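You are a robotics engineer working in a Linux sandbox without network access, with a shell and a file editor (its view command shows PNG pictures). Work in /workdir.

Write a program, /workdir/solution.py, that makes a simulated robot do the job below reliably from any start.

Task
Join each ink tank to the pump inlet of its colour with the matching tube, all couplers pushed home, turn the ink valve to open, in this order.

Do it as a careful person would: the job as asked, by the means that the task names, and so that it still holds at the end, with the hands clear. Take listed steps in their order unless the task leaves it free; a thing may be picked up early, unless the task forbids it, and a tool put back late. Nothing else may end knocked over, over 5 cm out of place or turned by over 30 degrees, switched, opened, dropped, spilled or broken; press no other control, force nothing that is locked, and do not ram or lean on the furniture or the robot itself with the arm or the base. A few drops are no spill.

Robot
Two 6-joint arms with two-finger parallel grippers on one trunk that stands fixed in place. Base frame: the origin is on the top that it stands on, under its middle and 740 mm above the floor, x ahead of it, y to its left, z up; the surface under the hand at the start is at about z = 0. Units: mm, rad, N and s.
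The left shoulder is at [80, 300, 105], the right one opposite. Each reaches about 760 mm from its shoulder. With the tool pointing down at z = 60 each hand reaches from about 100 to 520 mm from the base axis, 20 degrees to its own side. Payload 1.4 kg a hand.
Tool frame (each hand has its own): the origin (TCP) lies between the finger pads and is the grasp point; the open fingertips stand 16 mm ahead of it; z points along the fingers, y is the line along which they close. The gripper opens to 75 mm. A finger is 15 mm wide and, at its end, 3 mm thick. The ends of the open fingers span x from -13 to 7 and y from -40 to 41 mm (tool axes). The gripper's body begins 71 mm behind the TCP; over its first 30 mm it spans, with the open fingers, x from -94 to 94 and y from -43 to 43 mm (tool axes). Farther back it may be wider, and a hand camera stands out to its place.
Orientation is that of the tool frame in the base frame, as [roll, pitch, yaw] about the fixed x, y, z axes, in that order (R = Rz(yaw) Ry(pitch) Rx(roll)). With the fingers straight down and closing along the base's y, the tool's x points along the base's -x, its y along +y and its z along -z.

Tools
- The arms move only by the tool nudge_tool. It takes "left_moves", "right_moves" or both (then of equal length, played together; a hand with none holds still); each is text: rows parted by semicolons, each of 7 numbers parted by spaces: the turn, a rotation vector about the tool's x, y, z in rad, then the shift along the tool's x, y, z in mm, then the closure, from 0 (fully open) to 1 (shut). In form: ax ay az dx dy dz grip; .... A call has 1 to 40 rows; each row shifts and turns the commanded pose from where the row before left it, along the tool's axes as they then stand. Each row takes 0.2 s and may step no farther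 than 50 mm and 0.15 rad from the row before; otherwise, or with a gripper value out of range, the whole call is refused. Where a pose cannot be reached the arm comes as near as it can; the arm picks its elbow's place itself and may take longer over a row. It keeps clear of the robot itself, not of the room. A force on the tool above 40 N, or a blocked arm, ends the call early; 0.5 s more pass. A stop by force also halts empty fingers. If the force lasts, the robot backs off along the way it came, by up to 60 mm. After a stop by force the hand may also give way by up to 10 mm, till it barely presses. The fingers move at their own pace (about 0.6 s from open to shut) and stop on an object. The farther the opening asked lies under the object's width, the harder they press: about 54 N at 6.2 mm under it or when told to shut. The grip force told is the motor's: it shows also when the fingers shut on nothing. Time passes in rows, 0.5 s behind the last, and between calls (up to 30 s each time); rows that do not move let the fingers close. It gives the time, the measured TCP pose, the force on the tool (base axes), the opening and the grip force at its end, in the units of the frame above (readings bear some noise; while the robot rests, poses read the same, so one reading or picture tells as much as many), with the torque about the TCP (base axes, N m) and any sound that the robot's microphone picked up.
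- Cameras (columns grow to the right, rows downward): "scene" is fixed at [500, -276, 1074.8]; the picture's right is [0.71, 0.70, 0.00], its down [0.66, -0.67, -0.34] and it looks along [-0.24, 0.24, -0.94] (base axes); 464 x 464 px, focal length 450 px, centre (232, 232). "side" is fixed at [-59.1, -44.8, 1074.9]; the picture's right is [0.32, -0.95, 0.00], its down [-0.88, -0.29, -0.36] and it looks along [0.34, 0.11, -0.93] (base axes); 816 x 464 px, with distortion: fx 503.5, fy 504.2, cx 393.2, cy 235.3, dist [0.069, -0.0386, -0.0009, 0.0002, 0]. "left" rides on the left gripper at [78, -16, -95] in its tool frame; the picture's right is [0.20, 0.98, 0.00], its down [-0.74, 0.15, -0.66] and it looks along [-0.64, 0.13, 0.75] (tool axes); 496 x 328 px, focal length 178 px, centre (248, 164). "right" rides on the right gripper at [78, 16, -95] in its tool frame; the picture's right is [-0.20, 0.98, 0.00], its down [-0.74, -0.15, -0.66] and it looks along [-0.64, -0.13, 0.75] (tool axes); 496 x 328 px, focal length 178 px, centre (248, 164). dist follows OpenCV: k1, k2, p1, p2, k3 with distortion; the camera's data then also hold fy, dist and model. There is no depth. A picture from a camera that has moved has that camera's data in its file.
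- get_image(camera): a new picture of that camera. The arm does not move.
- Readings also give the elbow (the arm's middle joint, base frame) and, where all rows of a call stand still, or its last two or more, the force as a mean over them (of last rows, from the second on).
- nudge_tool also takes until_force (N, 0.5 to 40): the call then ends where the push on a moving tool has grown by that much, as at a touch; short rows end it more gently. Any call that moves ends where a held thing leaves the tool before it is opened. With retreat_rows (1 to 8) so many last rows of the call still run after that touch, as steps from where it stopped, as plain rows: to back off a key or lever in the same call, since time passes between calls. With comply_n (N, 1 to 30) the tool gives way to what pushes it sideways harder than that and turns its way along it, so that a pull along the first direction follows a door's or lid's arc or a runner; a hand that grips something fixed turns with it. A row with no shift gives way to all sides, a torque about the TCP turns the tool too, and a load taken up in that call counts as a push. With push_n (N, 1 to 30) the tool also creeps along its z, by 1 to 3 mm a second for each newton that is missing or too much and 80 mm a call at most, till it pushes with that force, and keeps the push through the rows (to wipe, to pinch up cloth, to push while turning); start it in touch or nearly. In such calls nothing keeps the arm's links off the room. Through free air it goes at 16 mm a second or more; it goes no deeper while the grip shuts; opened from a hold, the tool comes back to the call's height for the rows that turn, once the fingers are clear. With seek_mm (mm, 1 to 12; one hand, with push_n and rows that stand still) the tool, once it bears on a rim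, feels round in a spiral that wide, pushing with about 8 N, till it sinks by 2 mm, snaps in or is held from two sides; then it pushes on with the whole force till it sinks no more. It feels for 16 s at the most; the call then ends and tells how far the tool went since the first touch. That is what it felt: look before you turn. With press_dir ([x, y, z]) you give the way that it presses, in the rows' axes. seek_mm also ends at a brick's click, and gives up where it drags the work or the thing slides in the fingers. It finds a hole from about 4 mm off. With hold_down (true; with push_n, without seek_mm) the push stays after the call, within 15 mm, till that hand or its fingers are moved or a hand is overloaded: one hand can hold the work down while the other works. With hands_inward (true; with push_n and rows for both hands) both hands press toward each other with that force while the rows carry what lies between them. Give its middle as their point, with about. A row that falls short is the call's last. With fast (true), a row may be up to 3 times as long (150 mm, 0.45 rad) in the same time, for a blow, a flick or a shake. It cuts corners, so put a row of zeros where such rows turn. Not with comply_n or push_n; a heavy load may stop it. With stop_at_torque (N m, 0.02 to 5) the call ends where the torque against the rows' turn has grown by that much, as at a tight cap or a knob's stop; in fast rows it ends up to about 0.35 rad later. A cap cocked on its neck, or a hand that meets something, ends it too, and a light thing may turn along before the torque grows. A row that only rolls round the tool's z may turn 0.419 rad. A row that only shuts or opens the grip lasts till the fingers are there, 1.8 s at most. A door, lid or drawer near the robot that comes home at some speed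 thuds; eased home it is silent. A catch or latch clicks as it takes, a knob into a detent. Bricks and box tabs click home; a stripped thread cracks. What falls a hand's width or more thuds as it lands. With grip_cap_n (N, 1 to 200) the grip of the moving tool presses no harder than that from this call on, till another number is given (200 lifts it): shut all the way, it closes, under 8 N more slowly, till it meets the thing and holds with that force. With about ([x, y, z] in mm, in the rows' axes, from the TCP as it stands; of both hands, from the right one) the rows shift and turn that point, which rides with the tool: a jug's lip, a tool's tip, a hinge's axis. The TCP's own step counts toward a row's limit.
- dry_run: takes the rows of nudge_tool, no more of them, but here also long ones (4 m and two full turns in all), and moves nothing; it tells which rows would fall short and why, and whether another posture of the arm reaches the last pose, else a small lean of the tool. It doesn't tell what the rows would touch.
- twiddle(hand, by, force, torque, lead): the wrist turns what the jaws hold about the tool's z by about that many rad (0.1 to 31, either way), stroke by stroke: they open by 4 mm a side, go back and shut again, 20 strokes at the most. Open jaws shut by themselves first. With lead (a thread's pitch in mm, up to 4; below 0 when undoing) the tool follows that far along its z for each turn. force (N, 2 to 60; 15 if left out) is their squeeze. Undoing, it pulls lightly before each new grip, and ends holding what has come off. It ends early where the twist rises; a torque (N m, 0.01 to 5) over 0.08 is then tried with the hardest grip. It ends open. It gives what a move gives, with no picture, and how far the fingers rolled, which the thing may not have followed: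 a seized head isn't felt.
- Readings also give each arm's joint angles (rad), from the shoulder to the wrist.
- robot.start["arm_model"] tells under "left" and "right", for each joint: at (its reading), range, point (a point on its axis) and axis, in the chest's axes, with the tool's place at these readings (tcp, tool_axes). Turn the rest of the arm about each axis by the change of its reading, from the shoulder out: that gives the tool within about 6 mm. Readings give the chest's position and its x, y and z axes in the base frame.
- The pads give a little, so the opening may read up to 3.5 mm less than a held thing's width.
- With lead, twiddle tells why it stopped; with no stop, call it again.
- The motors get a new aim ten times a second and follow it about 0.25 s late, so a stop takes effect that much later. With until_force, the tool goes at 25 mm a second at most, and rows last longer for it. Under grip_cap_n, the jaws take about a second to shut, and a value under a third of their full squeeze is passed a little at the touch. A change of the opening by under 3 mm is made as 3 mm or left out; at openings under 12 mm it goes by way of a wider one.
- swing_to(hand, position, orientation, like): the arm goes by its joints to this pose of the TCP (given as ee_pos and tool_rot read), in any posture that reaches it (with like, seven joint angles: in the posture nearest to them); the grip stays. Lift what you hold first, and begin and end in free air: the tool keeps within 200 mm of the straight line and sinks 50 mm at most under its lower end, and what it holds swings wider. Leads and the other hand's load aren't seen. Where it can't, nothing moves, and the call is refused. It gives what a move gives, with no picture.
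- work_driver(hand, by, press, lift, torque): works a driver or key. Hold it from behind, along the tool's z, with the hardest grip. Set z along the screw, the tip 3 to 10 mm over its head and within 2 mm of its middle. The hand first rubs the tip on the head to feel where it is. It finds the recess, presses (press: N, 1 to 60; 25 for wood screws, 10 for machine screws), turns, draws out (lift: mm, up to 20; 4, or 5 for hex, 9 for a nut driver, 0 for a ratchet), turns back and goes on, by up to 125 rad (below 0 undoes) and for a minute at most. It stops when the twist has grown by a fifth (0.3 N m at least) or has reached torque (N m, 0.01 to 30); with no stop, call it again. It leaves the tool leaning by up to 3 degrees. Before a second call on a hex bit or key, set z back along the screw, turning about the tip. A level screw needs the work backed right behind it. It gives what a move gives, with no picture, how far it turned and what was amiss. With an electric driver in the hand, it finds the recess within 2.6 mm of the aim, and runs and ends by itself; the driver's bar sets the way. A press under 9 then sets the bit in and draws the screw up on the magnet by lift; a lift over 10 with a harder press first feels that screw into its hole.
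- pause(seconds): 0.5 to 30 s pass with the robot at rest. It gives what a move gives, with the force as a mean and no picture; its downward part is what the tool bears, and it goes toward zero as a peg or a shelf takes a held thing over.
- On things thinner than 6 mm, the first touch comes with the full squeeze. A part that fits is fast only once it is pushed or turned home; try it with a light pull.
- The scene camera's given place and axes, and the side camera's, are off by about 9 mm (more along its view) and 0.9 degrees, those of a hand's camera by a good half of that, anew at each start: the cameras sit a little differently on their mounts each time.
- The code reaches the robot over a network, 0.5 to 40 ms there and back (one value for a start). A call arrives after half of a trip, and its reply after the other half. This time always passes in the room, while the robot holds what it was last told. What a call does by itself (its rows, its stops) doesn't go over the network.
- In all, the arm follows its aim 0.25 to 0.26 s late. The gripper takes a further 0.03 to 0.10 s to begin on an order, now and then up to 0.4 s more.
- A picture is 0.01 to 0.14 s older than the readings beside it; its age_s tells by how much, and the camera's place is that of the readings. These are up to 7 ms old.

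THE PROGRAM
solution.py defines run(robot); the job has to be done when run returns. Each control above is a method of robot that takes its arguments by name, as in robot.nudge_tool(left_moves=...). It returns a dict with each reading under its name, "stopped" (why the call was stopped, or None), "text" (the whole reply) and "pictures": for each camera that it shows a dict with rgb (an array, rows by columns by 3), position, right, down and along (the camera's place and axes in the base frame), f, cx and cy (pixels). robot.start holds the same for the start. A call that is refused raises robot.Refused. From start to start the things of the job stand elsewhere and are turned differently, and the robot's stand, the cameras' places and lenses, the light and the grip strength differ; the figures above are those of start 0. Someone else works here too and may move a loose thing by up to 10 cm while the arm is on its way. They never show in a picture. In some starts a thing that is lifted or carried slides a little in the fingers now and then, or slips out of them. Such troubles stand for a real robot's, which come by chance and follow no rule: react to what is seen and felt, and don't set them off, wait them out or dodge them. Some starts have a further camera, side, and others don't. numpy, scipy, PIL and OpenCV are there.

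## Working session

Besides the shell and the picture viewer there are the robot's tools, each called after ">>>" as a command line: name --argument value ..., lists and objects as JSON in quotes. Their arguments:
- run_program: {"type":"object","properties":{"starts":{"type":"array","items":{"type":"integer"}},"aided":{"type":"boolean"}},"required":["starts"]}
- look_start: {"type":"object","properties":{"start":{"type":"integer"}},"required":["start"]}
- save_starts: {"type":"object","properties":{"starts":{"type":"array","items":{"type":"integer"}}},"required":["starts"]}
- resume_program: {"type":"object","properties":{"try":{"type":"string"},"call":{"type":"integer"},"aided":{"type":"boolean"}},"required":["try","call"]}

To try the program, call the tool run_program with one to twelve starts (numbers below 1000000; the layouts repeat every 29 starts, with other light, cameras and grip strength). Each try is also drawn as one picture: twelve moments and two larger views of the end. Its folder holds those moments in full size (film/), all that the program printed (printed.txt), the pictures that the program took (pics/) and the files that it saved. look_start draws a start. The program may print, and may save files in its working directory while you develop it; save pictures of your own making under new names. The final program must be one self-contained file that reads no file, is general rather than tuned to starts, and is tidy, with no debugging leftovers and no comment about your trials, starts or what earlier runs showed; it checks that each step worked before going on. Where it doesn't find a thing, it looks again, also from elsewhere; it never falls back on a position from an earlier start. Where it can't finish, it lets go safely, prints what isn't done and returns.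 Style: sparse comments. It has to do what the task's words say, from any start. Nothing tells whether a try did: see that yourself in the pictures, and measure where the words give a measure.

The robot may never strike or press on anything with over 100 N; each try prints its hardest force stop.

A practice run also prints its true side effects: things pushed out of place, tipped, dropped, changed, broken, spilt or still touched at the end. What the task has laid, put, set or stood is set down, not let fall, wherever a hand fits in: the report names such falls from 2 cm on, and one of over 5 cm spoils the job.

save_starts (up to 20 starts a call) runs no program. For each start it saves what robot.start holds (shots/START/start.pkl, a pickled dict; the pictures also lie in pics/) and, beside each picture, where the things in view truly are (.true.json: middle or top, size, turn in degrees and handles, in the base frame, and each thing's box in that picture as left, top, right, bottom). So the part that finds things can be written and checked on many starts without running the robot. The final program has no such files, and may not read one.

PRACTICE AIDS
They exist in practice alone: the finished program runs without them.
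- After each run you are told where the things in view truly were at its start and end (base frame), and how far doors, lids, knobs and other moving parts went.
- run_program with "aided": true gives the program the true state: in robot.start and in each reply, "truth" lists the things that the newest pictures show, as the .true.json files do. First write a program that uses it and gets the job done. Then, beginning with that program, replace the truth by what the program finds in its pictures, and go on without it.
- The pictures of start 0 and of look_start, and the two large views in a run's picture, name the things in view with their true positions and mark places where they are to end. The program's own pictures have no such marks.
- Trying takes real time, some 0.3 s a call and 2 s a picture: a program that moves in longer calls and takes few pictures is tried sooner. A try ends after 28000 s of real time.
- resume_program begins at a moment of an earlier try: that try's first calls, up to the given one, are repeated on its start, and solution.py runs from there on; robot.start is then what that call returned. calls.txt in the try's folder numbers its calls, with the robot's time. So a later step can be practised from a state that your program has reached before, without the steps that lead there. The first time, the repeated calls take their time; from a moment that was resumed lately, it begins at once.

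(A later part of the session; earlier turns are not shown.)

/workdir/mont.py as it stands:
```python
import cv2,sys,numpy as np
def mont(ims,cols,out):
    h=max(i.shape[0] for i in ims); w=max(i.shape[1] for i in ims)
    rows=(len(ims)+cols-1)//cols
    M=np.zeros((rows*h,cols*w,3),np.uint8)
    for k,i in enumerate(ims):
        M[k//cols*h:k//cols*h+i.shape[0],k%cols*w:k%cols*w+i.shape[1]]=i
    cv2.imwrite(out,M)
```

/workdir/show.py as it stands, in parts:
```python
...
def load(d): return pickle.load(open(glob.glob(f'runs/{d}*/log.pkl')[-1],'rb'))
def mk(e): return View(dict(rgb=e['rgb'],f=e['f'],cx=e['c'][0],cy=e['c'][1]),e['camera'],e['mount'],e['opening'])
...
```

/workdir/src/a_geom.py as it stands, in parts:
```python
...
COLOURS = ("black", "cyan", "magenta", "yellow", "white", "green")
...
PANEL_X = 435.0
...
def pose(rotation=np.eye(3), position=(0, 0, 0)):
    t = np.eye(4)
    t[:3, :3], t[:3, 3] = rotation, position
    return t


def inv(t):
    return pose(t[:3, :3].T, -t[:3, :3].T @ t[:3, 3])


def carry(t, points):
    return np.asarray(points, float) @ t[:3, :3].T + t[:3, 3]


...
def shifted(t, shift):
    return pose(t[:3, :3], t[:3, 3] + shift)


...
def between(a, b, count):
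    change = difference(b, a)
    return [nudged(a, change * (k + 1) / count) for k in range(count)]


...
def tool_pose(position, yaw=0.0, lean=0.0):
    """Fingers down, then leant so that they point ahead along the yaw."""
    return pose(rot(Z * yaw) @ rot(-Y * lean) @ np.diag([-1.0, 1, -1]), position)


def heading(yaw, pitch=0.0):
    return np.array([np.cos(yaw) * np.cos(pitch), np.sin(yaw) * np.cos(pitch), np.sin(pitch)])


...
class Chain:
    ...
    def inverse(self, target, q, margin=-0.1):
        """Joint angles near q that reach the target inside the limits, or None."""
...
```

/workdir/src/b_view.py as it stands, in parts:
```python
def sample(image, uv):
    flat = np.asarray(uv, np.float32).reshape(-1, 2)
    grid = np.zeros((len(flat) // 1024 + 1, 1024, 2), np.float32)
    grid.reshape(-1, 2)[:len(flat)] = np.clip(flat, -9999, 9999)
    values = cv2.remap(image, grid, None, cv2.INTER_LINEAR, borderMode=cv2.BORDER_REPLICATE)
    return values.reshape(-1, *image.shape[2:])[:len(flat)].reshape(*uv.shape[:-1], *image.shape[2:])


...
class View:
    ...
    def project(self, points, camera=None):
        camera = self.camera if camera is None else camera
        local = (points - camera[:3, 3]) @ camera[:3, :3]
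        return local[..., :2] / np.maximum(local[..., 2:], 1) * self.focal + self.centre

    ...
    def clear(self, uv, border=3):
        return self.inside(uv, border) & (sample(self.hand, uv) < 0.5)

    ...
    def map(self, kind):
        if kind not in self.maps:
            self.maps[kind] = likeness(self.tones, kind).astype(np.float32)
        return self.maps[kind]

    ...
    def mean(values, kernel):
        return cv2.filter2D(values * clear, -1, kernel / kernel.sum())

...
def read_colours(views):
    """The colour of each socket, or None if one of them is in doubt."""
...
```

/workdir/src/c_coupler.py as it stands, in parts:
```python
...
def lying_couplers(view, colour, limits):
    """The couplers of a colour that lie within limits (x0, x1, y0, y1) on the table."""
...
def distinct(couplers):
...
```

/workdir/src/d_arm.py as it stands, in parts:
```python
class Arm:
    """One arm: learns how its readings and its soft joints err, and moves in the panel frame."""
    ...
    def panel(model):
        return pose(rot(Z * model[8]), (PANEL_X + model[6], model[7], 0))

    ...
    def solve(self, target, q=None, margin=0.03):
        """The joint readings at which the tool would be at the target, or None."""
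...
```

View /workdir/v/a.png

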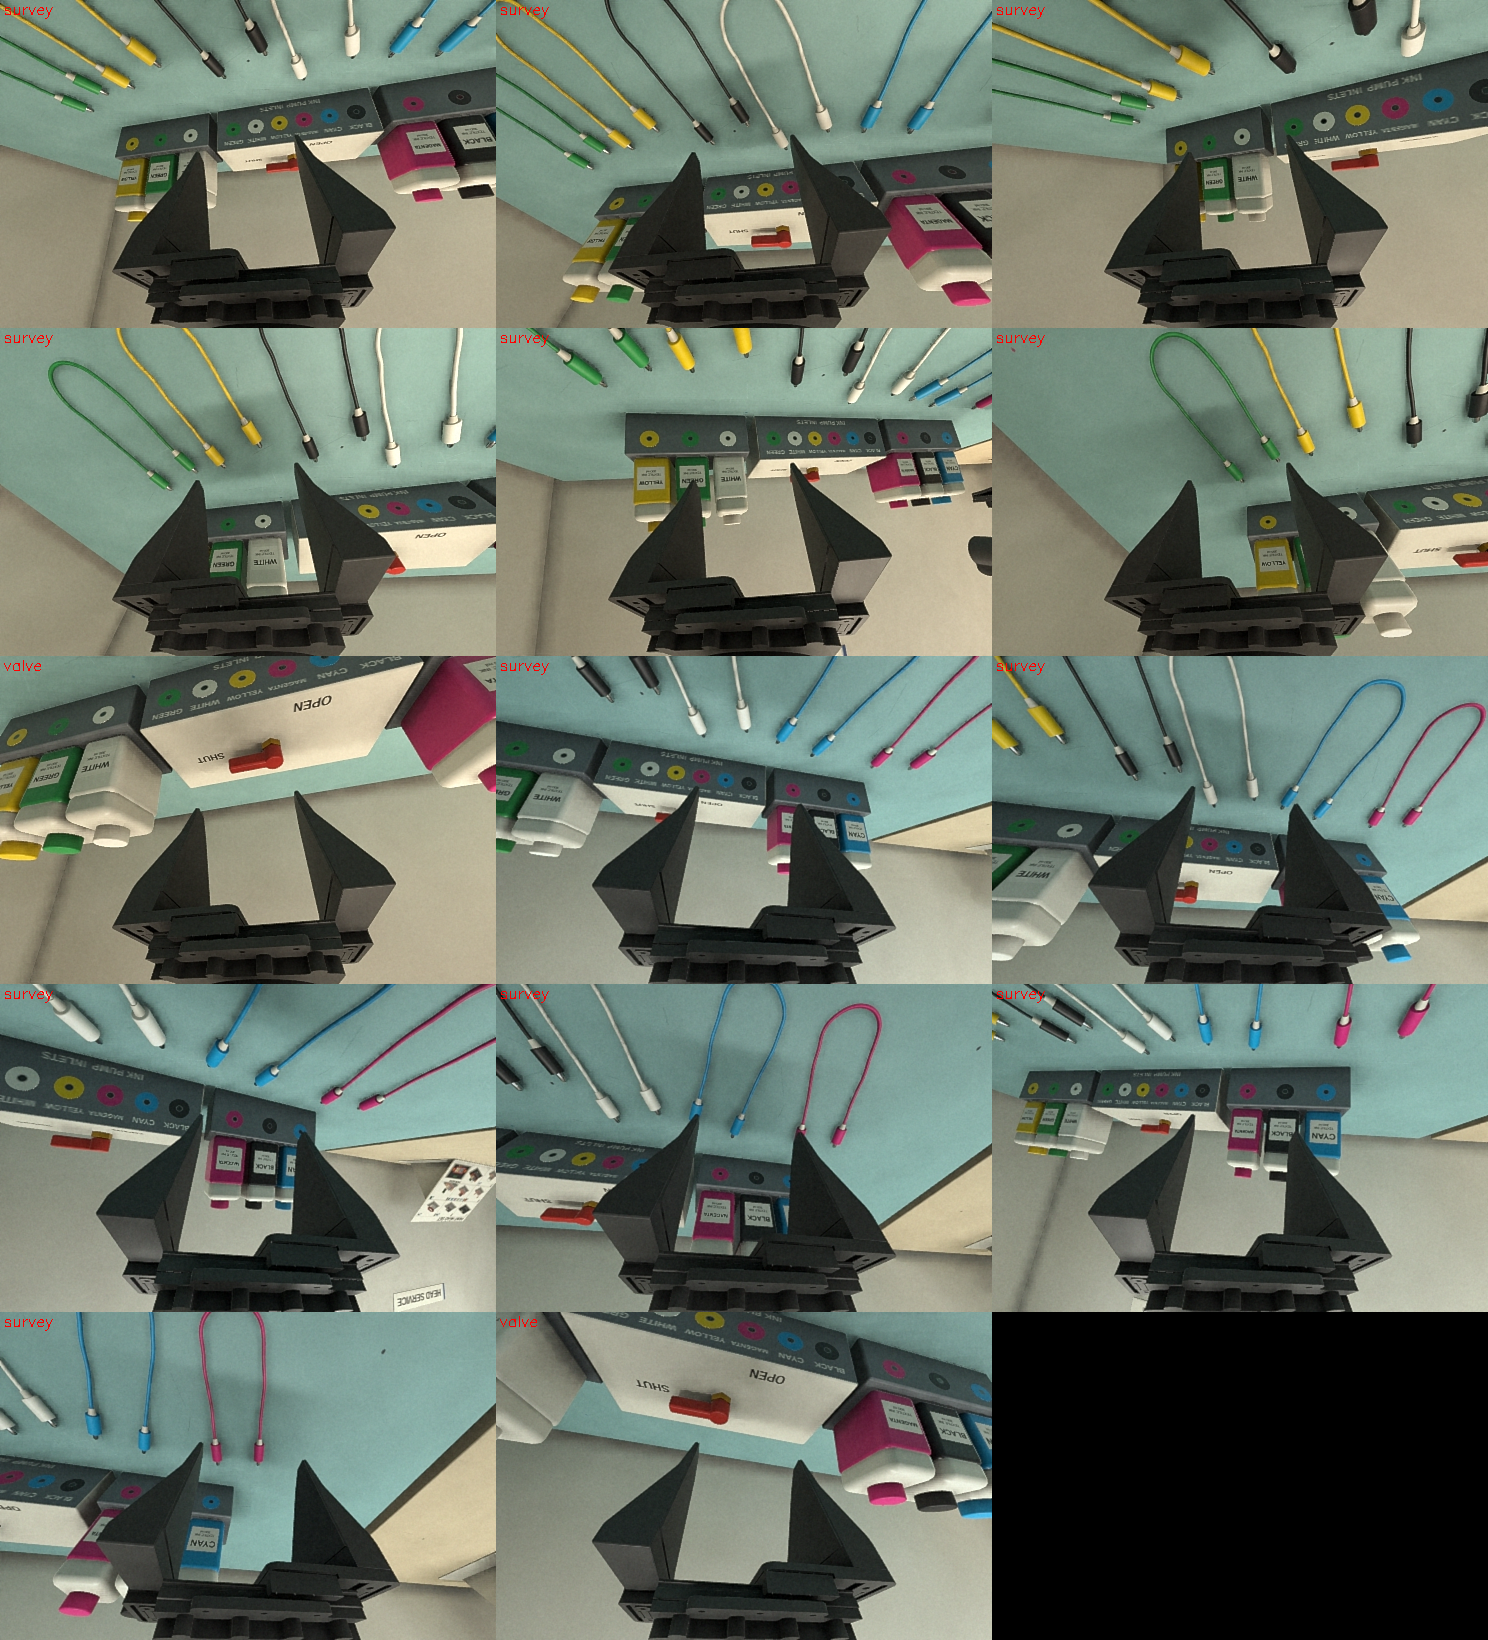

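```bash
cd /workdir; cat > e1.py <<'EOF'
from show import *
import time
def truth(s): return pickle.load(open(f'runs/017_start{s}/truth.pkl','rb'))
if __name__=='__main__':
  for s in (29,31,34,36,38,41,43,45,48,50,52,55):
    L=[e for e in load(f'017_start{s}') if e['tag']=='survey']; V=[mk(e) for e in L]
    T=truth(s)
    ms=[e['model'] for e in L]; m=np.mean(ms,0); P=pose(np.eye(3),(PANEL_X+m[6],m[7],0))
    tc=[(t['name'].split()[0],carry(inv(P),t['centre']),np.radians(t['yaw']+90)) for t in T if 'coupler' in t['name']]
    t0=time.time(); print(s,read_colours(V) is not None,[t['name'] for t in T if 'coupler' not in t['name'] and 'tube' not in t['name']])
    for col in COLOURS:
        F=[c for v in V for c in lying_couplers(v,col,(-330,-10,-600,600))]
        D=distinct(F); line=[]
        for d in D:
            g=[c for c in F if np.linalg.norm(c.centre-d.centre)<14]
            ok=[t for t in tc if t[0]==col and np.linalg.norm((t[1]-d.centre)[:2])<22]
            line.append(f"{'T' if ok else '?'}({d.centre[0]:.0f},{d.centre[1]:.0f}) q{d.quality:.2f} +{sum(c.axis[0]>0 for c in g)}-{sum(c.axis[0]<0 for c in g)}")
        print('  ',col,' | '.join(line))
    print('  time',time.time()-t0)
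EOF
python3 e1.py
```

```text
29 True []
   black T(-106,-17) q1.35 +8-0 | T(-126,-78) q1.35 +6-1 | ?(-282,-11) q0.57 +0-1
   cyan T(-152,67) q1.03 +4-1 | T(-169,124) q0.99 +4-0
   magenta T(-75,262) q1.20 +6-0 | T(-66,325) q1.03 +4-0
   yellow T(-81,-175) q1.37 +8-0 | T(-107,-233) q1.32 +7-0
   white T(-54,39) q1.35 +7-1 | T(-49,103) q1.32 +7-0 | ?(-133,34) q0.31 +1-0 | ?(-98,99) q0.31 +2-0
   green ?(-44,-330) q1.19 +3-0 | ?(-34,-392) q1.15 +2-0
  time 4.224234342575073
31 True []
   black T(-88,-12) q1.30 +9-1 | T(-69,-73) q1.28 +9-0
   cyan T(-62,213) q0.89 +8-0 | T(-59,151) q0.81 +6-0
   magenta T(-162,250) q1.33 +5-0 | T(-143,181) q1.05 +6-0
   yellow T(-43,-172) q1.04 +8-0 | T(-50,-235) q0.92 +7-0
   white T(-60,99) q1.22 +9-0 | T(-69,37) q1.17 +9-0
   green ?(-161,-203) q1.35 +6-0 | ?(-156,-267) q1.30 +5-0
  time 3.9349749088287354
34 True []
   black T(-89,-114) q1.33 +8-0 | T(-104,-52) q1.33 +9-0
   cyan T(-52,213) q1.25 +7-0 | T(-63,151) q1.06 +7-0
   magenta T(-124,260) q1.28 +5-0 | T(-145,201) q1.12 +6-0 | ?(1067,-206) q0.46 +0-1
   yellow T(-79,-162) q1.20 +8-0 | T(-70,-225) q1.18 +7-0
   white T(-136,12) q1.28 +4-1 | T(-120,73) q1.26 +7-1 | ?(-179,28) q0.29 +1-0
   green ?(-81,-338) q1.29 +3-0 | ?(-84,-275) q1.17 +5-0
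  time 3.7238590717315674
36 True []
   black T(-104,-40) q1.35 +7-1 | T(-98,-121) q1.32 +7-0
   cyan T(-168,69) q1.09 +4-0 | T(-164,133) q1.09 +3-1
   magenta T(-49,400) q1.07 +4-0 | T(-44,339) q1.04 +4-0
   yellow T(-70,-233) q1.34 +5-0 | T(-49,-179) q1.30 +6-0
   white T(-55,18) q1.34 +7-2 | T(-37,80) q1.30 +8-0 | T(-52,82) q0.38 +0-1
   green ?(-168,-265) q1.27 +3-0 | ?(-133,-318) q1.14 +3-0
  time 3.558932065963745
38 True []
   black T(-68,-58) q1.33 +9-0 | T(-70,-123) q1.23 +8-0
   cyan T(-59,165) q1.01 +8-0 | T(-64,229) q0.99 +6-0
   magenta T(-157,283) q1.03 +5-0 | T(-193,336) q0.95 +2-0
   yellow T(-70,-160) q1.30 +8-0 | T(-86,-222) q1.24 +7-0
   white T(-75,93) q1.33 +9-0 | T(-85,29) q1.27 +9-0
   green ?(-115,-342) q1.33 +3-0 | ?(-88,-285) q1.26 +6-0
  time 3.818850040435791
41 True []
   black T(-66,-115) q1.33 +7-0 | T(-86,-55) q1.31 +9-0 | ?(-160,-130) q0.27 +0-1
   cyan T(-85,234) q0.99 +7-0 | T(-66,173) q0.89 +8-0
   magenta T(-197,255) q1.11 +4-0 | T(-160,310) q1.09 +4-1
   yellow T(-137,-200) q1.40 +6-0 | T(-145,-135) q1.28 +6-0
   white T(-128,74) q1.28 +6-3 | T(-135,12) q1.24 +6-2
   green ?(-54,-328) q1.37 +4-0 | ?(-38,-389) q1.14 +3-0
  time 3.576165199279785
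43 True []
   black T(-96,5) q1.39 +9-0 | T(-110,-58) q1.22 +8-1
   cyan T(-141,201) q1.25 +6-0 | T(-153,136) q1.12 +5-1
   magenta T(-110,278) q1.26 +5-1 | T(-113,342) q1.08 +4-0
   yellow T(-57,-150) q1.28 +8-0 | T(-25,-94) q1.24 +7-0
   white T(-93,62) q1.18 +10-0 | T(-54,112) q0.93 +7-0 | T(-67,125) q0.30 +0-1 | ?(-427,260) q0.29 +1-0
   green ?(-91,-350) q1.31 +4-0 | ?(-96,-286) q1.30 +5-1
  time 3.748746871948242
45 True []
   black T(-105,-40) q1.38 +6-0 | T(-121,-101) q1.28 +5-0
   cyan T(-170,63) q1.02 +3-0 | T(-191,124) q0.72 +2-0
   magenta T(-189,192) q1.09 +1-2 | T(-196,256) q1.05 +2-1
   yellow T(-67,-160) q1.19 +5-0 | T(-76,-223) q1.04 +4-0
   white T(-61,64) q1.31 +8-1 | T(-34,123) q1.09 +7-1 | T(-51,127) q0.39 +0-1
   green ?(-61,-288) q1.17 +3-0 | ?(947,-480) q0.68 +1-0
  time 3.32108211517334
48 True []
   black T(-105,-22) q1.33 +9-0 | T(-87,-84) q1.31 +9-0
   cyan T(-62,146) q1.04 +7-0 | T(-53,209) q0.99 +8-0
   magenta T(-77,396) q1.17 +3-1 | T(-79,332) q1.14 +4-0
   yellow T(-98,-221) q1.27 +7-0 | T(-108,-157) q1.23 +7-0
   white T(-99,85) q1.34 +9-0 | T(-94,21) q1.29 +8-2
   green ?(-102,-321) q1.30 +3-1 | ?(-118,-260) q1.29 +5-0
  time 3.7220065593719482
50 True []
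   black T(-119,-40) q1.37 +7-1 | T(-124,-104) q1.32 +7-0
   cyan T(-121,156) q1.12 +6-0 | T(-130,218) q0.93 +5-0
   magenta T(-56,304) q1.17 +4-0 | T(-94,355) q0.84 +3-1
   yellow T(-60,-139) q1.26 +8-0 | T(-56,-203) q1.06 +8-0
   white T(-130,12) q1.28 +6-0 | T(-106,71) q1.27 +7-2
   green ?(-83,-323) q1.31 +5-0 | ?(-80,-387) q1.18 +4-0
  time 3.614295244216919
52 True []
   black T(-68,-66) q1.31 +8-0 | T(-100,-11) q1.29 +9-0
   cyan T(-149,128) q1.12 +5-1 | T(-175,187) q1.00 +3-2
   magenta T(-69,299) q1.06 +5-0 | T(-99,356) q0.96 +3-0
   yellow T(-138,-184) q1.35 +6-0 | T(-127,-122) q1.29 +6-1
   white T(-72,114) q1.26 +8-0 | T(-43,55) q1.22 +8-0 | ?(-362,-40) q0.79 +1-0 | ?(-142,76) q0.30 +1-0 | ?(-102,36) q0.29 +1-0
   green ?(-72,-275) q1.32 +5-0 | ?(-98,-333) q1.32 +4-0
  time 3.8874762058258057
55 True []
   black T(-99,-99) q1.30 +8-1 | T(-122,-39) q1.25 +9-1
   cyan T(-72,196) q1.26 +8-0 | T(-84,133) q1.02 +6-0
   magenta T(-68,298) q1.07 +4-0 | T(-82,360) q0.95 +4-0
   yellow T(-134,-176) q1.38 +6-1 | T(-110,-235) q1.21 +6-1
   white T(-70,12) q1.24 +10-0 | T(-93,72) q1.19 +10-0
   green ?(-108,-282) q1.35 +6-0 | ?(-83,-339) q1.27 +4-0
  time 3.8929529190063477
```

```bash
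cd /workdir; grep -l seek_mm *.py runs/*/solution.py; grep -n "seek_mm\|push_n" ex*.py | cut -c1-220; cat runs/016_start8/out.txt | cut -c1-220 | tail -42; python3 - <<'EOF'
import pickle,glob
s=pickle.load(open(glob.glob('shots/*/start.pkl')[0],'rb'))
m=s['arm_model']['left']
for k,v in m.items(): print(k,v)
EOF
```

```text
right 6 mount [ 74.05  18.66 -98.15] model [-0.02  0.45  0.93  1.73 -1.96 -1.42] [ -10.57 -106.6 ] 0.3772483767147401 [ 0.53  0.33 -0.11] [ 0.36 -0.58 -0.08]
left 6 mount [  80.13  -23.16 -101.72] model [ 0.04  0.14 -0.01 -3.24  0.73  1.44] [  16.77 -108.25] 0.2644701027549065 [ 0.29 -0.11  0.13] [ 0.21 -0.55 -0.01]
['cyan', 'black', 'magenta', 'black', 'cyan', 'magenta', 'yellow', 'white', 'green', 'white', 'green', 'yellow']
cyan [-73.19 202.7    7.34] yaw -6.9 pit -0.5 q 0.99
cyan [-81.33 139.48   7.38] yaw -8.1 pit -0.3 q 0.93
pre 45 True [ 0.05  0.19 -0.49  0.18 -0.17  0.03] cyan [-81.54 139.65   6.95] yaw -6.3 pit -2.6 q 0.91
pre 22 True [ 0.22  0.16 -0.27  0.13 -0.21 -0.15] cyan [-82.18 139.68   6.72] yaw -6.1 pit -1.9 q 0.78
at [-0.05 -0.26  0.31  0.01  0.03 -0.05] [-90.09 140.26  14.83] [-3.3   6.02  8.67 -8.49 -3.87 -4.11]
True [ 0.36 -0.33 -0.22  0.05 -0.15 -0.05]
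closed 13.5 49.8 [-0.22 -0.75 -1.05  0.05  0.15 -0.  ]
guess cyan [-1.5   0.76 10.39] yaw -180.0 pit 43.8 q 0.00
closed True [ 0.61  0.07 -0.25  0.09 -0.21  0.01] | nose [-56.4  136.54   6.54] cyan [-81.26 139.1    6.26] yaw -5.9 pit 0.6 q 0.94 | inhand cyan [-1.77 -0.16 11.02] yaw 179.7 pit 41.3 q 0.94 13.5
lift True [ 0.11  0.25 -0.58  0.09 -0.14  0.1 ] | nose [-57.93 136.8   61.6 ] cyan [-82.8  139.35  61.52] yaw -5.9 pit 0.2 q 0.86 | inhand cyan [-1.17 -0.31 10.3 ] yaw 179.7 pit 41.3 q 0.86 13.5
g25 True [-0.07 -0.08 -0.25  0.07 -0.12  0.09] | nose [-25.92  60.77  49.95] cyan [-50.79  60.65  47.38] yaw 0.3 pit 5.9 q 0.82 | inhand cyan [-1.82 -0.3   8.53] yaw 179.4 pit 35.4 q 0.82 13.5
g8 True [-0.19 -0.17 -0.09  0.06 -0.03 -0.04] | nose [-9.26 59.04 48.69] cyan [-34.24  58.96  47.82] yaw 0.2 pit 2.0 q 0.71 | inhand cyan [-0.71 -0.61  8.94] yaw 179.8 pit 39.6 q 0.71 13.5
peck [-1.74 -4.26  1.36]
peck [-1.68  1.03 -2.59]
peck [-1.74  2.46  1.26]
peck [-1.76 -0.43  3.02]
peck [-0.08 -0.48  0.95]
peck [-0.2  -0.47  0.99]
push 6 0 0 nose [ 0.23 -0.43  1.25] pit,yaw [0.84 0.79] [-4.6, 0.3, -3.6] [0.02, 0.11, -0.03]  []
       seen [-1.04 -0.4   1.16]
push 9 0 0 nose [ 5.09 -0.45  1.55] pit,yaw [1.07 0.83] [-7.3, -0.8, -3.9] [0.03, 0.17, 0.0]  []
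       seen [ 2.77 -0.45  1.07]
push 12 0 0 nose [ 7.21 -0.65  1.74] pit,yaw [1.09 0.73] [-12.2, 1.9, -3.9] [-0.01, 0.14, 0.03]  []
       seen [ 4.25 -0.47  1.05]
push 15 0 0 nose [ 8.72 -0.35  1.99] pit,yaw [0.94 0.64] [-15.6, 1.9, -2.5] [-0.02, 0.11, -0.03]  []
       seen [ 5.12 -0.4   1.04]
push 18 0 0 nose [13.7  -0.11  2.18] pit,yaw [1.09 0.84] [-18.2, 1.3, -2.3] [-0.03, 0.09, 0.01]  ['heard: snap']
       seen [ 9.39 -0.4   0.96]
push 0 0 0 nose [ 9.39 -0.49  0.89] pit,yaw [-0.22 -0.18] [-0.6, 1.2, -2.2] [-0.05, -0.04, 0.02]  []
end True [-0.26 -0.04 -0.03  0.13 -0.01 -0.05] | nose [ 8.71 59.59 44.09] cyan [-16.28  59.68  44.57] yaw -0.2 pit -1.1 q 0.86 | inhand cyan [-0.75 -0.34  9.96] yaw 179.8 pit 42.2 q 0.86 13.5
at [0.00838, 0.07627, 0.0, 1.73835, 1.34146, 1.56312, 0.00838]
range [[-2.58309, 3.01942], [-1.53589, 2.05949], [0.0, 0.0], [0.03491, 3.05433], [-1.53589, 1.53589], [0.03491, 3.10669], [-2.05949, 2.05949]]
point [[60.0, 300.0, -40.9], [80.0, 299.8, 0.0], [80.0, 299.8, 0.0], [100.1, 299.6, 263.3], [352.4, 297.5, 262.3], [390.8, 297.2, 187.8], [350.8, 297.3, 153.0]]
axis [[0.0, 0.0, -1.0], [0.0084, 1.0, 0.0], [0.0, 0.0, 0.0], [0.0084, 1.0, 0.0], [0.0084, 1.0, 0.0], [0.9999, -0.0084, -0.0147], [0.0147, 0.0075, 0.9999]]
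slides [False, False, False, False, False, False, False]
tcp [304.8, 296.3, 22.7]
tool_axes [[-0.9999, 0.0, 0.0147], [-0.0001, 1.0, -0.0075], [-0.0147, -0.0075, -0.9999]]
```

```bash
cd /workdir; cat > e2.py <<'EOF'
from show import *
s=pickle.load(open(sorted(glob.glob('shots/*/start.pkl'))[0],'rb'))
class R: start=s
a=Arm(R,'left')
def ok(T):
    q=a.q
    last=a.tool
    for tgt in (tool_pose((-120,T[1,3],120),0,.4),shifted(T,Z*60),T):
        for p in between(last,tgt,8):
            q=a.solve(p,q,-0.05)
            if q is None: return None
        last=tgt
    return a.solve(T,q,0.03)
for lean in (42,20,0):
  for x in (-60,-130,-200):
    print('lean',lean,'x',x)
    for y in (400,300,150,0,-150,-250):
        print('  y',y,' '.join(f"{yaw:4d}" if ok(tool_pose((x,y,15),np.radians(yaw),np.radians(lean))) is not None else '   .' for yaw in range(-180,181,20)))
print([ (y,ok(tool_pose((-30,y,52),0,.73)) is not None) for y in range(-400,400,50)])
EOF
python3 e2.py
```

```text
lean 42 x -60
  y 400    .    .    .    .    .    .  -60  -40  -20    0   20   40   60   80  100    .    .    .    .
  y 300    .    .    .    .    .  -80  -60  -40  -20    0   20   40   60   80    .    .    .    .    .
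  y 150    .    .    . -120 -100  -80  -60  -40  -20    0   20   40   60    .    .    .    .    .    .
  y 0    .    .    . -120 -100  -80  -60  -40  -20    0   20   40    .    .    .    .    .    .    .
  y -150    .    .    .    .    .    .    .    .    .    .    .    .    .    .    .    .    .    .    .
  y -250    .    .    .    .    .    .    .    .    .    .    .    .    .    .    .    .    .    .    .
lean 42 x -130
  y 400    .    .    .    .    .    .  -60  -40  -20    0   20   40   60   80  100    .    .    .    .
  y 300    .    .    .    .    .  -80  -60  -40  -20    0   20   40   60   80    .    .    .    .    .
  y 150    .    .    . -120 -100  -80  -60  -40  -20    0   20   40   60    .    .    .    .    .    .
  y 0    .    . -140 -120 -100  -80  -60  -40  -20    0   20   40    .    .    .    .    .    .    .
  y -150    .    .    .    .    .    .    .    .    .    .    .    .    .    .    .    .    .    .    .
  y -250    .    .    .    .    .    .    .    .    .    .    .    .    .    .    .    .    .    .    .
lean 42 x -200
  y 400    .    .    .    .    .    .    .  -40  -20    0   20   40   60   80  100    .    .    .    .
  y 300    .    .    .    .    .  -80  -60  -40  -20    0   20   40   60   80    .    .    .    .    .
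  y 150    .    .    . -120 -100  -80  -60  -40  -20    0   20   40    .    .    .    .    .    .    .
  y 0    .    . -140 -120 -100  -80  -60  -40  -20    0   20    .    .    .    .    .    .    .    .
  y -150    .    .    .    .    .    .    .    .    .    .    .    .    .    .    .    .    .    .    .
  y -250    .    .    .    .    .    .    .    .    .    .    .    .    .    .    .    .    .    .    .
lean 20 x -60
  y 400    .    .    .    .    .  -80  -60  -40  -20    0   20   40   60   80  100  120    .    .    .
  y 300    .    .    .    . -100  -80  -60  -40  -20    0   20   40   60   80  100    .    .    .    .
  y 150    .    .    . -120 -100  -80  -60  -40  -20    0   20   40   60   80    .    .    .    .    .
  y 0    .    . -140 -120 -100  -80  -60  -40  -20    0   20   40   60    .    .    .    .    .    .
  y -150    .    .    .    .    .    .    .    .    .    .    .    .    .    .    .    .    .    .    .
  y -250    .    .    .    .    .    .    .    .    .    .    .    .    .    .    .    .    .    .    .
lean 20 x -130
  y 400    .    .    .    .    .  -80  -60  -40  -20    0   20   40   60   80  100  120    .    .    .
  y 300    .    .    .    . -100  -80  -60  -40  -20    0   20   40   60   80  100    .    .    .    .
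  y 150    .    . -140 -120 -100  -80  -60  -40  -20    0   20   40   60   80    .    .    .    .    .
  y 0    . -160 -140 -120 -100  -80  -60  -40  -20    0   20   40   60    .    .    .    .    .    .
  y -150    .    .    .    .    .    .    .    .    .    .    .    .    .    .    .    .    .    .    .
  y -250    .    .    .    .    .    .    .    .    .    .    .    .    .    .    .    .    .    .    .
lean 20 x -200
  y 400    .    .    .    .    .  -80  -60  -40  -20    0   20   40   60   80  100  120  140    .    .
  y 300    .    .    .    . -100  -80  -60  -40  -20    0   20   40   60   80  100    .    .    .    .
  y 150    .    . -140 -120 -100  -80  -60  -40  -20    0   20   40   60    .    .    .    .    .    .
  y 0    . -160 -140 -120 -100  -80  -60  -40  -20    0   20   40    .    .    .    .    .    .    .
  y -150    .    .    .    .    .    .    .    .    .    .    .    .    .    .    .    .    .    .    .
  y -250    .    .    .    .    .    .    .    .    .    .    .    .    .    .    .    .    .    .    .
lean 0 x -60
  y 400    .    .    .    . -100  -80  -60  -40  -20    0   20   40   60   80  100  120  140    .    .
  y 300    .    .    . -120 -100  -80  -60  -40  -20    0   20   40   60   80  100  120    .    .    .
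  y 150    .    . -140 -120 -100  -80  -60  -40  -20    0   20   40   60   80    .    .    .    .    .
  y 0    . -160 -140 -120 -100  -80  -60  -40  -20    0   20   40   60    .    .    .    .    .    .
  y -150    .    .    .    .    .    .    .    .    .    .    .    .    .    .    .    .    .    .    .
  y -250    .    .    .    .    .    .    .    .    .    .    .    .    .    .    .    .    .    .    .
lean 0 x -130
  y 400    .    .    .    . -100  -80  -60  -40  -20    0   20   40   60   80  100  120  140    .    .
  y 300    .    .    . -120 -100  -80  -60  -40  -20    0   20   40   60   80  100  120    .    .    .
  y 150    .    . -140 -120 -100  -80  -60  -40  -20    0   20   40   60   80    .    .    .    .    .
  y 0    . -160 -140 -120 -100  -80  -60  -40  -20    0   20   40   60    .    .    .    .    .    .
  y -150    .    .    .    .    .    .    .    .    .    .    .    .    .    .    .    .    .    .    .
  y -250    .    .    .    .    .    .    .    .    .    .    .    .    .    .    .    .    .    .    .
lean 0 x -200
  y 400    .    .    .    .    .  -80  -60  -40  -20    0   20   40   60   80  100  120  140    .    .
  y 300    .    .    . -120 -100  -80  -60  -40  -20    0   20   40   60   80  100  120    .    .    .
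  y 150    . -160 -140 -120 -100  -80  -60  -40  -20    0   20   40   60   80    .    .    .    .    .
  y 0 -180 -160 -140 -120 -100  -80  -60  -40  -20    0   20   40   60    .    .    .    .    .    .
  y -150    .    .    .    .    .    .    .    .    .    .    .    .    .    .    .    .    .    .    .
  y -250    .    .    .    .    .    .    .    .    .    .    .    .    .    .    .    .    .    .    .
[(-400, False), (-350, False), (-300, False), (-250, False), (-200, False), (-150, False), (-100, True), (-50, True), (0, True), (50, True), (100, True), (150, True), (200, True), (250, True), (300, True), (350, True)]
```

```bash
cd /workdir; cat > e2.py <<'EOF'
from show import *
s=pickle.load(open(sorted(glob.glob('shots/*/start.pkl'))[0],'rb'))
class R: start=s
a=Arm(R,'left')
def ik(T):
    q=a.q
    for p in between(a.tool,T,12):
        q=a.chain.inverse(a.panel(a.model)@p,q,-3)
        if q is None: return None
    return q
print(a.chain.low,a.chain.high)
for y in (300,150,0,-100,-150,-200,-250):
  for z,lean in ((15,.73),(52,.73),(90,.73),(120,.4),(140,0),(15,0)):
    q=ik(tool_pose((-60,y,z),0,lean)); print(y,z,lean,q, '' if q is not None and np.all((q>a.chain.low)&(q<a.chain.high)) else 'X')
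EOF
python3 e2.py
```

```text
[-2.58 -1.54  0.03 -1.54  0.03 -2.06] [3.02 2.06 3.05 1.54 3.11 2.06]
300 15 0.73 [-0.   -0.15  2.57  0.    1.57 -0.  ] 
300 52 0.73 [-0.   -0.24  2.47  0.19  1.57 -0.  ] 
300 90 0.73 [-0.   -0.3   2.35  0.36  1.57 -0.  ] 
300 120 0.4 [-0.   -0.04  1.89  0.89  1.57 -0.  ] 
300 140 0 [-0.    0.34  1.37  1.44  1.57 -0.  ] 
300 15 0 [-0.    0.41  1.78  0.96  1.57 -0.  ] 
150 15 0.73 [0.56 0.03 2.38 0.09 1.94 0.44] 
150 52 0.73 [ 0.56 -0.05  2.29  0.26  1.94  0.44] 
150 90 0.73 [ 0.56 -0.11  2.18  0.42  1.94  0.44] 
150 120 0.4 [0.48 0.11 1.73 0.94 1.75 0.44] 
150 140 0 [0.4  0.47 1.18 1.49 1.57 0.4 ] 
150 15 0 [0.4  0.51 1.62 1.01 1.57 0.4 ] 
0 15 0.73 [0.9  0.4  1.89 0.35 2.12 0.76] 
0 52 0.73 [0.9  0.34 1.81 0.49 2.12 0.76] 
0 90 0.73 [0.9  0.3  1.7  0.63 2.12 0.76] 
0 120 0.4 [0.8  0.5  1.22 1.14 1.85 0.76] 
0 140 0 None X
0 15 0 [0.7  0.84 1.07 1.23 1.57 0.7 ] 
-100 15 0.73 [1.04 0.71 1.38 0.62 2.18 0.9 ] 
-100 52 0.73 [1.04 0.67 1.29 0.75 2.18 0.9 ] 
-100 90 0.73 [1.04 0.66 1.16 0.89 2.18 0.9 ] 
-100 120 0.4 None X
-100 140 0 None X
-100 15 0 None X
-150 15 0.73 [1.09 0.92 1.01 0.82 2.2  0.96] 
-150 52 0.73 [1.09 0.91 0.88 0.96 2.2  0.96] 
-150 90 0.73 [1.09 0.94 0.68 1.13 2.2  0.96] 
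-150 120 0.4 None X
-150 140 0 None X
-150 15 0 None X
-200 15 0.73 None X
-200 52 0.73 None X
-200 90 0.73 None X
-200 120 0.4 None X
-200 140 0 None X
-200 15 0 None X
-250 15 0.73 None X
-250 52 0.73 None X
-250 90 0.73 None X
-250 120 0.4 None X
-250 140 0 None X
-250 15 0 None X
```

```bash
cd /workdir; ls runs/016_start8/film runs/016_start8/pics | head -40; python3 - <<'EOF'
import cv2,glob
from mont import mont
f=sorted(glob.glob('runs/016_start8/film/*'))
ims=[cv2.imread(x) for x in f]; print([i.shape for i in ims])
mont([cv2.resize(i,None,fx=1.5,fy=1.5,interpolation=cv2.INTER_CUBIC) for i in (ims[5],ims[8],ims[10],ims[11])],2,'v/a.png')
EOF
```

```text
runs/016_start8/film:
00_0s.png
01_7s.png
02_14s.png
03_24s.png
04_30s.png
05_35s.png
06_40s.png
07_47s.png
08_52s.png
09_63s.png
10_68s.png
11_68s.png

runs/016_start8/pics:
000_left.json
000_left.png
000_right.json
000_right.png
000_scene.json
000_scene.png
000_side.json
000_side.png
002_right.json
002_right.png
004_right.json
004_right.png
006_right.json
006_right.png
009_right.json
009_right.png
011_right.json
011_right.png
013_right.json
013_right.png
017_left.json
017_left.png
019_left.json
019_left.png
022_left.json
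[(400, 640, 3), (400, 640, 3), (400, 640, 3), (400, 640, 3), (400, 640, 3), (400, 640, 3), (400, 640, 3), (400, 640, 3), (400, 640, 3), (400, 640, 3), (400, 640, 3), (400, 640, 3)]
```

View /workdir/v/a.png

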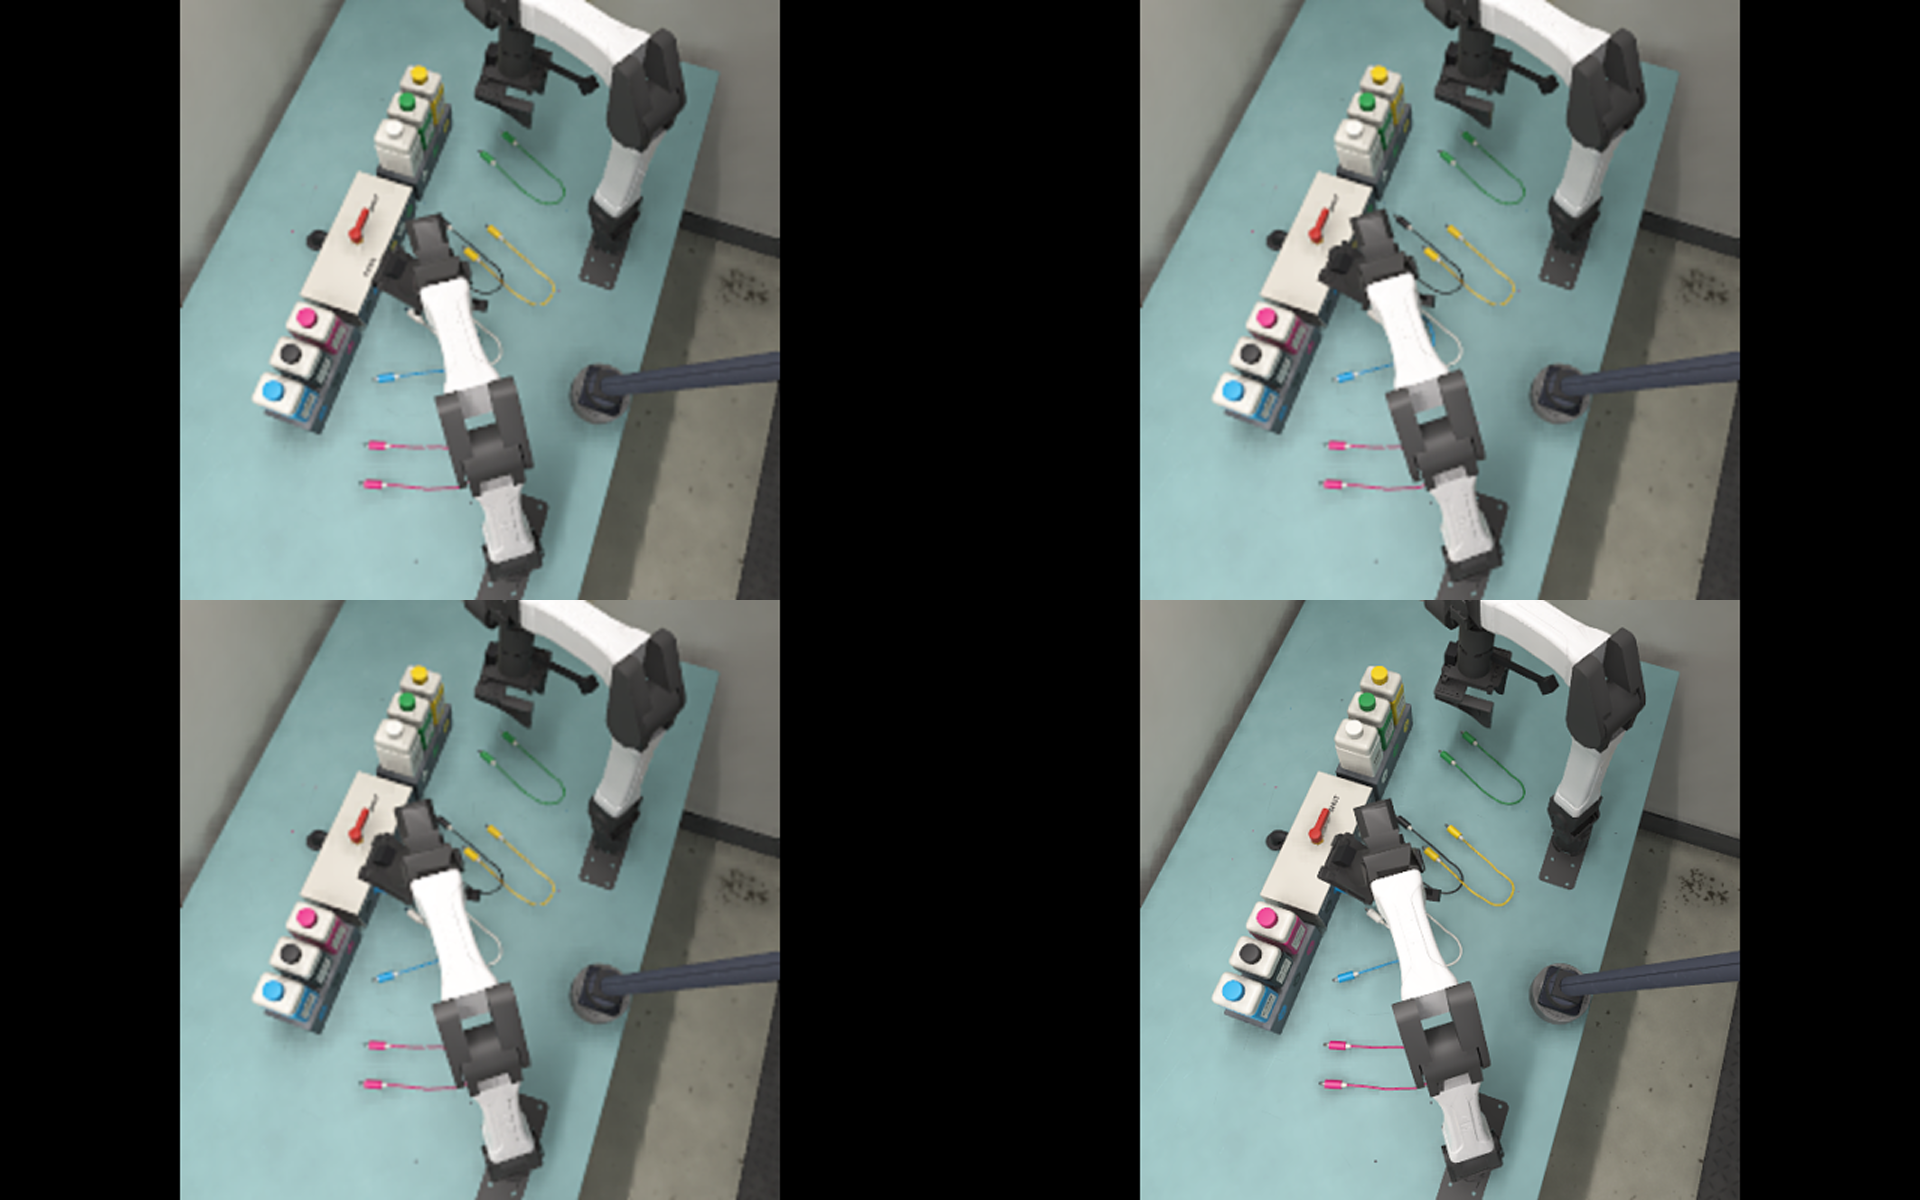

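```bash
cd /workdir; df -h . | tail -1; cat > e3.py <<'EOF'
from show import *
L=load('017_start55'); ims=[]
for i in (6,13,0,1,7,9):
    e=L[i]; v=mk(e); c=v.project(np.array([45,-20,100.])).astype(int); z=6
    im=cv2.warpAffine(e['rgb'][...,::-1],np.array([[z,0,-(c[0]-40)*z+(z-1)/2],[0,z,-(c[1]-30)*z+(z-1)/2]],float),(80*z,60*z),flags=cv2.INTER_CUBIC)
    cv2.putText(im,f'{i} org {c[0]-40},{c[1]-30}',(3,14),0,.5,(255,0,0),1); ims.append(im); print(i,v.camera[:3,3])
mont(ims,3,'v/a.png')
# carve red
V=[mk(e) for e in L]
x,y,zz=np.arange(10,90,1.),np.arange(-70,30,1.),np.arange(80,125,1.)
G=np.stack(np.meshgrid(x,y,zz,indexing='ij'),-1); S=[];W=[]
for v in V:
    uv=v.project(G); w=v.clear(uv); S.append(sample(v.map('red'),uv)*w); W.append(w)
S=np.array(S);W=np.array(W); occ=(S.sum(0)/np.maximum(W.sum(0),1))
P=G[occ>.75]; print(len(P),P.min(0),P.max(0))
for yy in range(-60,20,6):
    p=P[P[:,1]==yy]
    if len(p): print(yy,p.min(0)[[0,2]],p.max(0)[[0,2]],p.mean(0)[[0,2]])
EOF
python3 e3.py
```

```text
/dev/vda        252G  2.8G   79G   4% /
6 [-108.73  -12.11  245.24]
13 [-95.12   4.79 244.76]
0 [-260.97  -33.74  212.48]
1 [-224.22   -3.26  234.85]
7 [-254.54   54.13  216.12]
9 [-256.04  114.42  125.68]
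37038 [ 24. -51.  83.] [ 89.   9. 114.]
-48 [48. 97.] [ 73. 111.] [ 57.99 103.36]
-42 [41. 95.] [ 82. 112.] [ 58.88 103.23]
-36 [35. 95.] [ 87. 112.] [ 58.66 103.37]
-30 [34. 91.] [ 84. 112.] [ 58.8  103.21]
-24 [34. 85.] [ 89. 112.] [ 61.71 102.09]
-18 [34. 84.] [ 89. 112.] [ 64.02 100.66]
-12 [24. 86.] [ 89. 114.] [ 61.65 101.17]
-6 [27. 83.] [ 89. 113.] [ 61.81 100.29]
0 [26. 90.] [ 89. 112.] [ 59.89 101.25]
6 [43. 92.] [ 71. 111.] [ 56.61 101.55]
```

View /workdir/v/a.png

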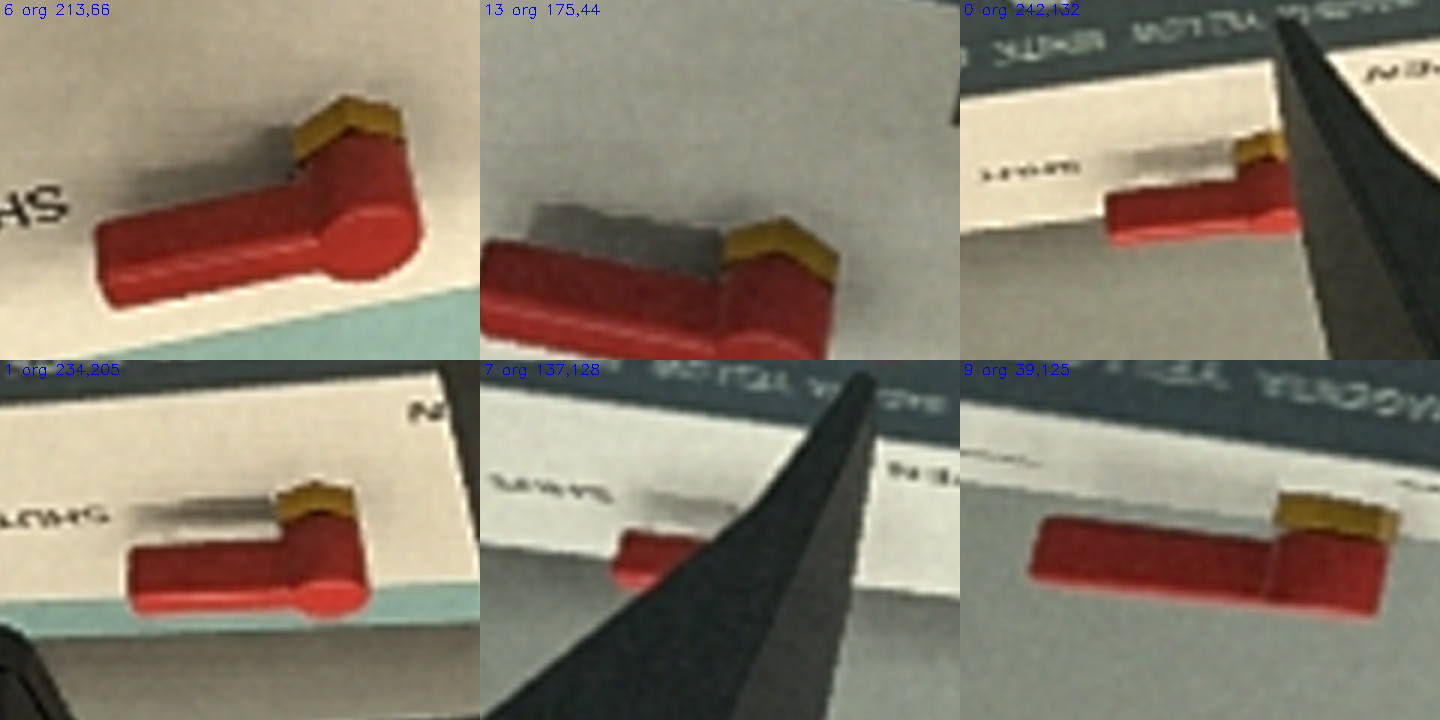

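```bash
cd /workdir; cat > e3.py <<'EOF'
from show import *
from scipy.optimize import minimize
def mask(v,p,org,S=4,size=(90,70)):
    hx,hy,r,z0,z1,zb,Ln,w,ang=p
    a=np.arange(24)*np.pi/12
    hub=np.array([[hx+r*np.cos(t),hy+r*np.sin(t),z] for t in a for z in (z0,z1)])
    d=heading(ang); n=np.cross(Z,d)
    bar=np.array([np.array([hx,hy,z])+l*d+s*n for l in (0,Ln) for s in (-w,w) for z in (zb,z1)])
    m=np.zeros((size[1]*S,size[0]*S),np.uint8)
    for part in (hub,bar):
        uv=((v.project(part)-org+.5)*S-.5)
        cv2.fillConvexPoly(m,cv2.convexHull((uv*16).round().astype(np.int32)),255,cv2.LINE_AA,4)
    return cv2.GaussianBlur(cv2.resize(m,size,interpolation=cv2.INTER_AREA).astype(np.float32)/255,(0,0),.8)
for s in (29,31,34,36,38,41,43,45,48,50,52,55):
    V=[mk(e) for e in load(f'017_start{s}')]; D=[]
    for v in V:
        c=v.project(np.array([55,-20,103.]))
        if not v.clear(c,20): continue
        org=(c-[45,35]).round(); uv=np.stack(np.meshgrid(np.arange(90),np.arange(70)),-1)+org
        D.append((v,org,cv2.GaussianBlur(sample(v.map('red'),uv),(0,0),.5),v.clear(uv)))
    p0=np.array([55,0,9,91,111,97,50,3.5,-np.pi/2]); sc=np.array([1]*8+[.02])
    f=lambda u:np.concatenate([((mask(v,p0+(u-100)*sc,o)-m)*w).ravel() for v,o,m,w in D])
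    r=least_squares(f,np.full(9,100.),diff_step=.003,max_nfev=15); p=p0+(r.x-100)*sc
    print(s,len(D),p[:8],np.degrees(p[8]).round(1),round(r.cost))
EOF
python3 e3.py
```

```text
Traceback (most recent call last):
  File "/workdir/e3.py", line 18, in <module>
    if not v.clear(c,20): continue
           ~~~~~~~^^^^^^
  File "<string>", line 223, in clear
  File "<string>", line 160, in sample
TypeError: reshape() takes exactly 1 argument (0 given)
```

```bash
cd /workdir; sed -i 's/\.reshape(\*uv.shape\[:-1\], \*image.shape\[2:\])/.reshape(uv.shape[:-1] + image.shape[2:])/' src/b_view.py; python3 e3.py
```

```text
29 6 [ 53.18  -0.06   9.94  92.72 111.27  97.65  49.96   4.4 ] -89.9 16
31 9 [ 53.2   -0.1    9.74  92.75 111.59  97.92  49.47   4.22] -90.3 35
34 8 [ 46.12  -0.54   9.1   94.08 112.57 100.6   46.2    4.89] -93.3 527
36 9 [ 54.52   0.1    9.8   92.38 110.84  97.43  50.14   4.26] -90.4 37
38 7 [ 52.94  -0.02   9.65  92.73 111.52  97.84  49.79   4.27] -89.8 30
41 8 [ 54.06  -0.13   9.88  92.22 110.93  97.57  50.13   4.4 ] -90.2 24
43 8 [ 53.47  -0.1    9.93  93.1  111.14  98.    49.65   4.45] -89.3 25
45 9 [ 54.22  -0.08   9.72  91.98 111.05  98.33  49.52   4.59] -91.1 50
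48 6 [ 53.23  -0.05   9.87  92.8  111.55  97.94  49.85   4.32] -90.1 17
50 7 [ 53.24  -0.03   9.95  93.18 111.37  97.98  49.95   4.5 ] -89.6 32
52 7 [ 53.85  -0.15   9.87  92.95 110.89  98.    49.73   4.47] -90.2 22
55 9 [ 56.41   0.02   9.46  92.21 110.65  97.37  50.51   5.01] -89.2 801
```

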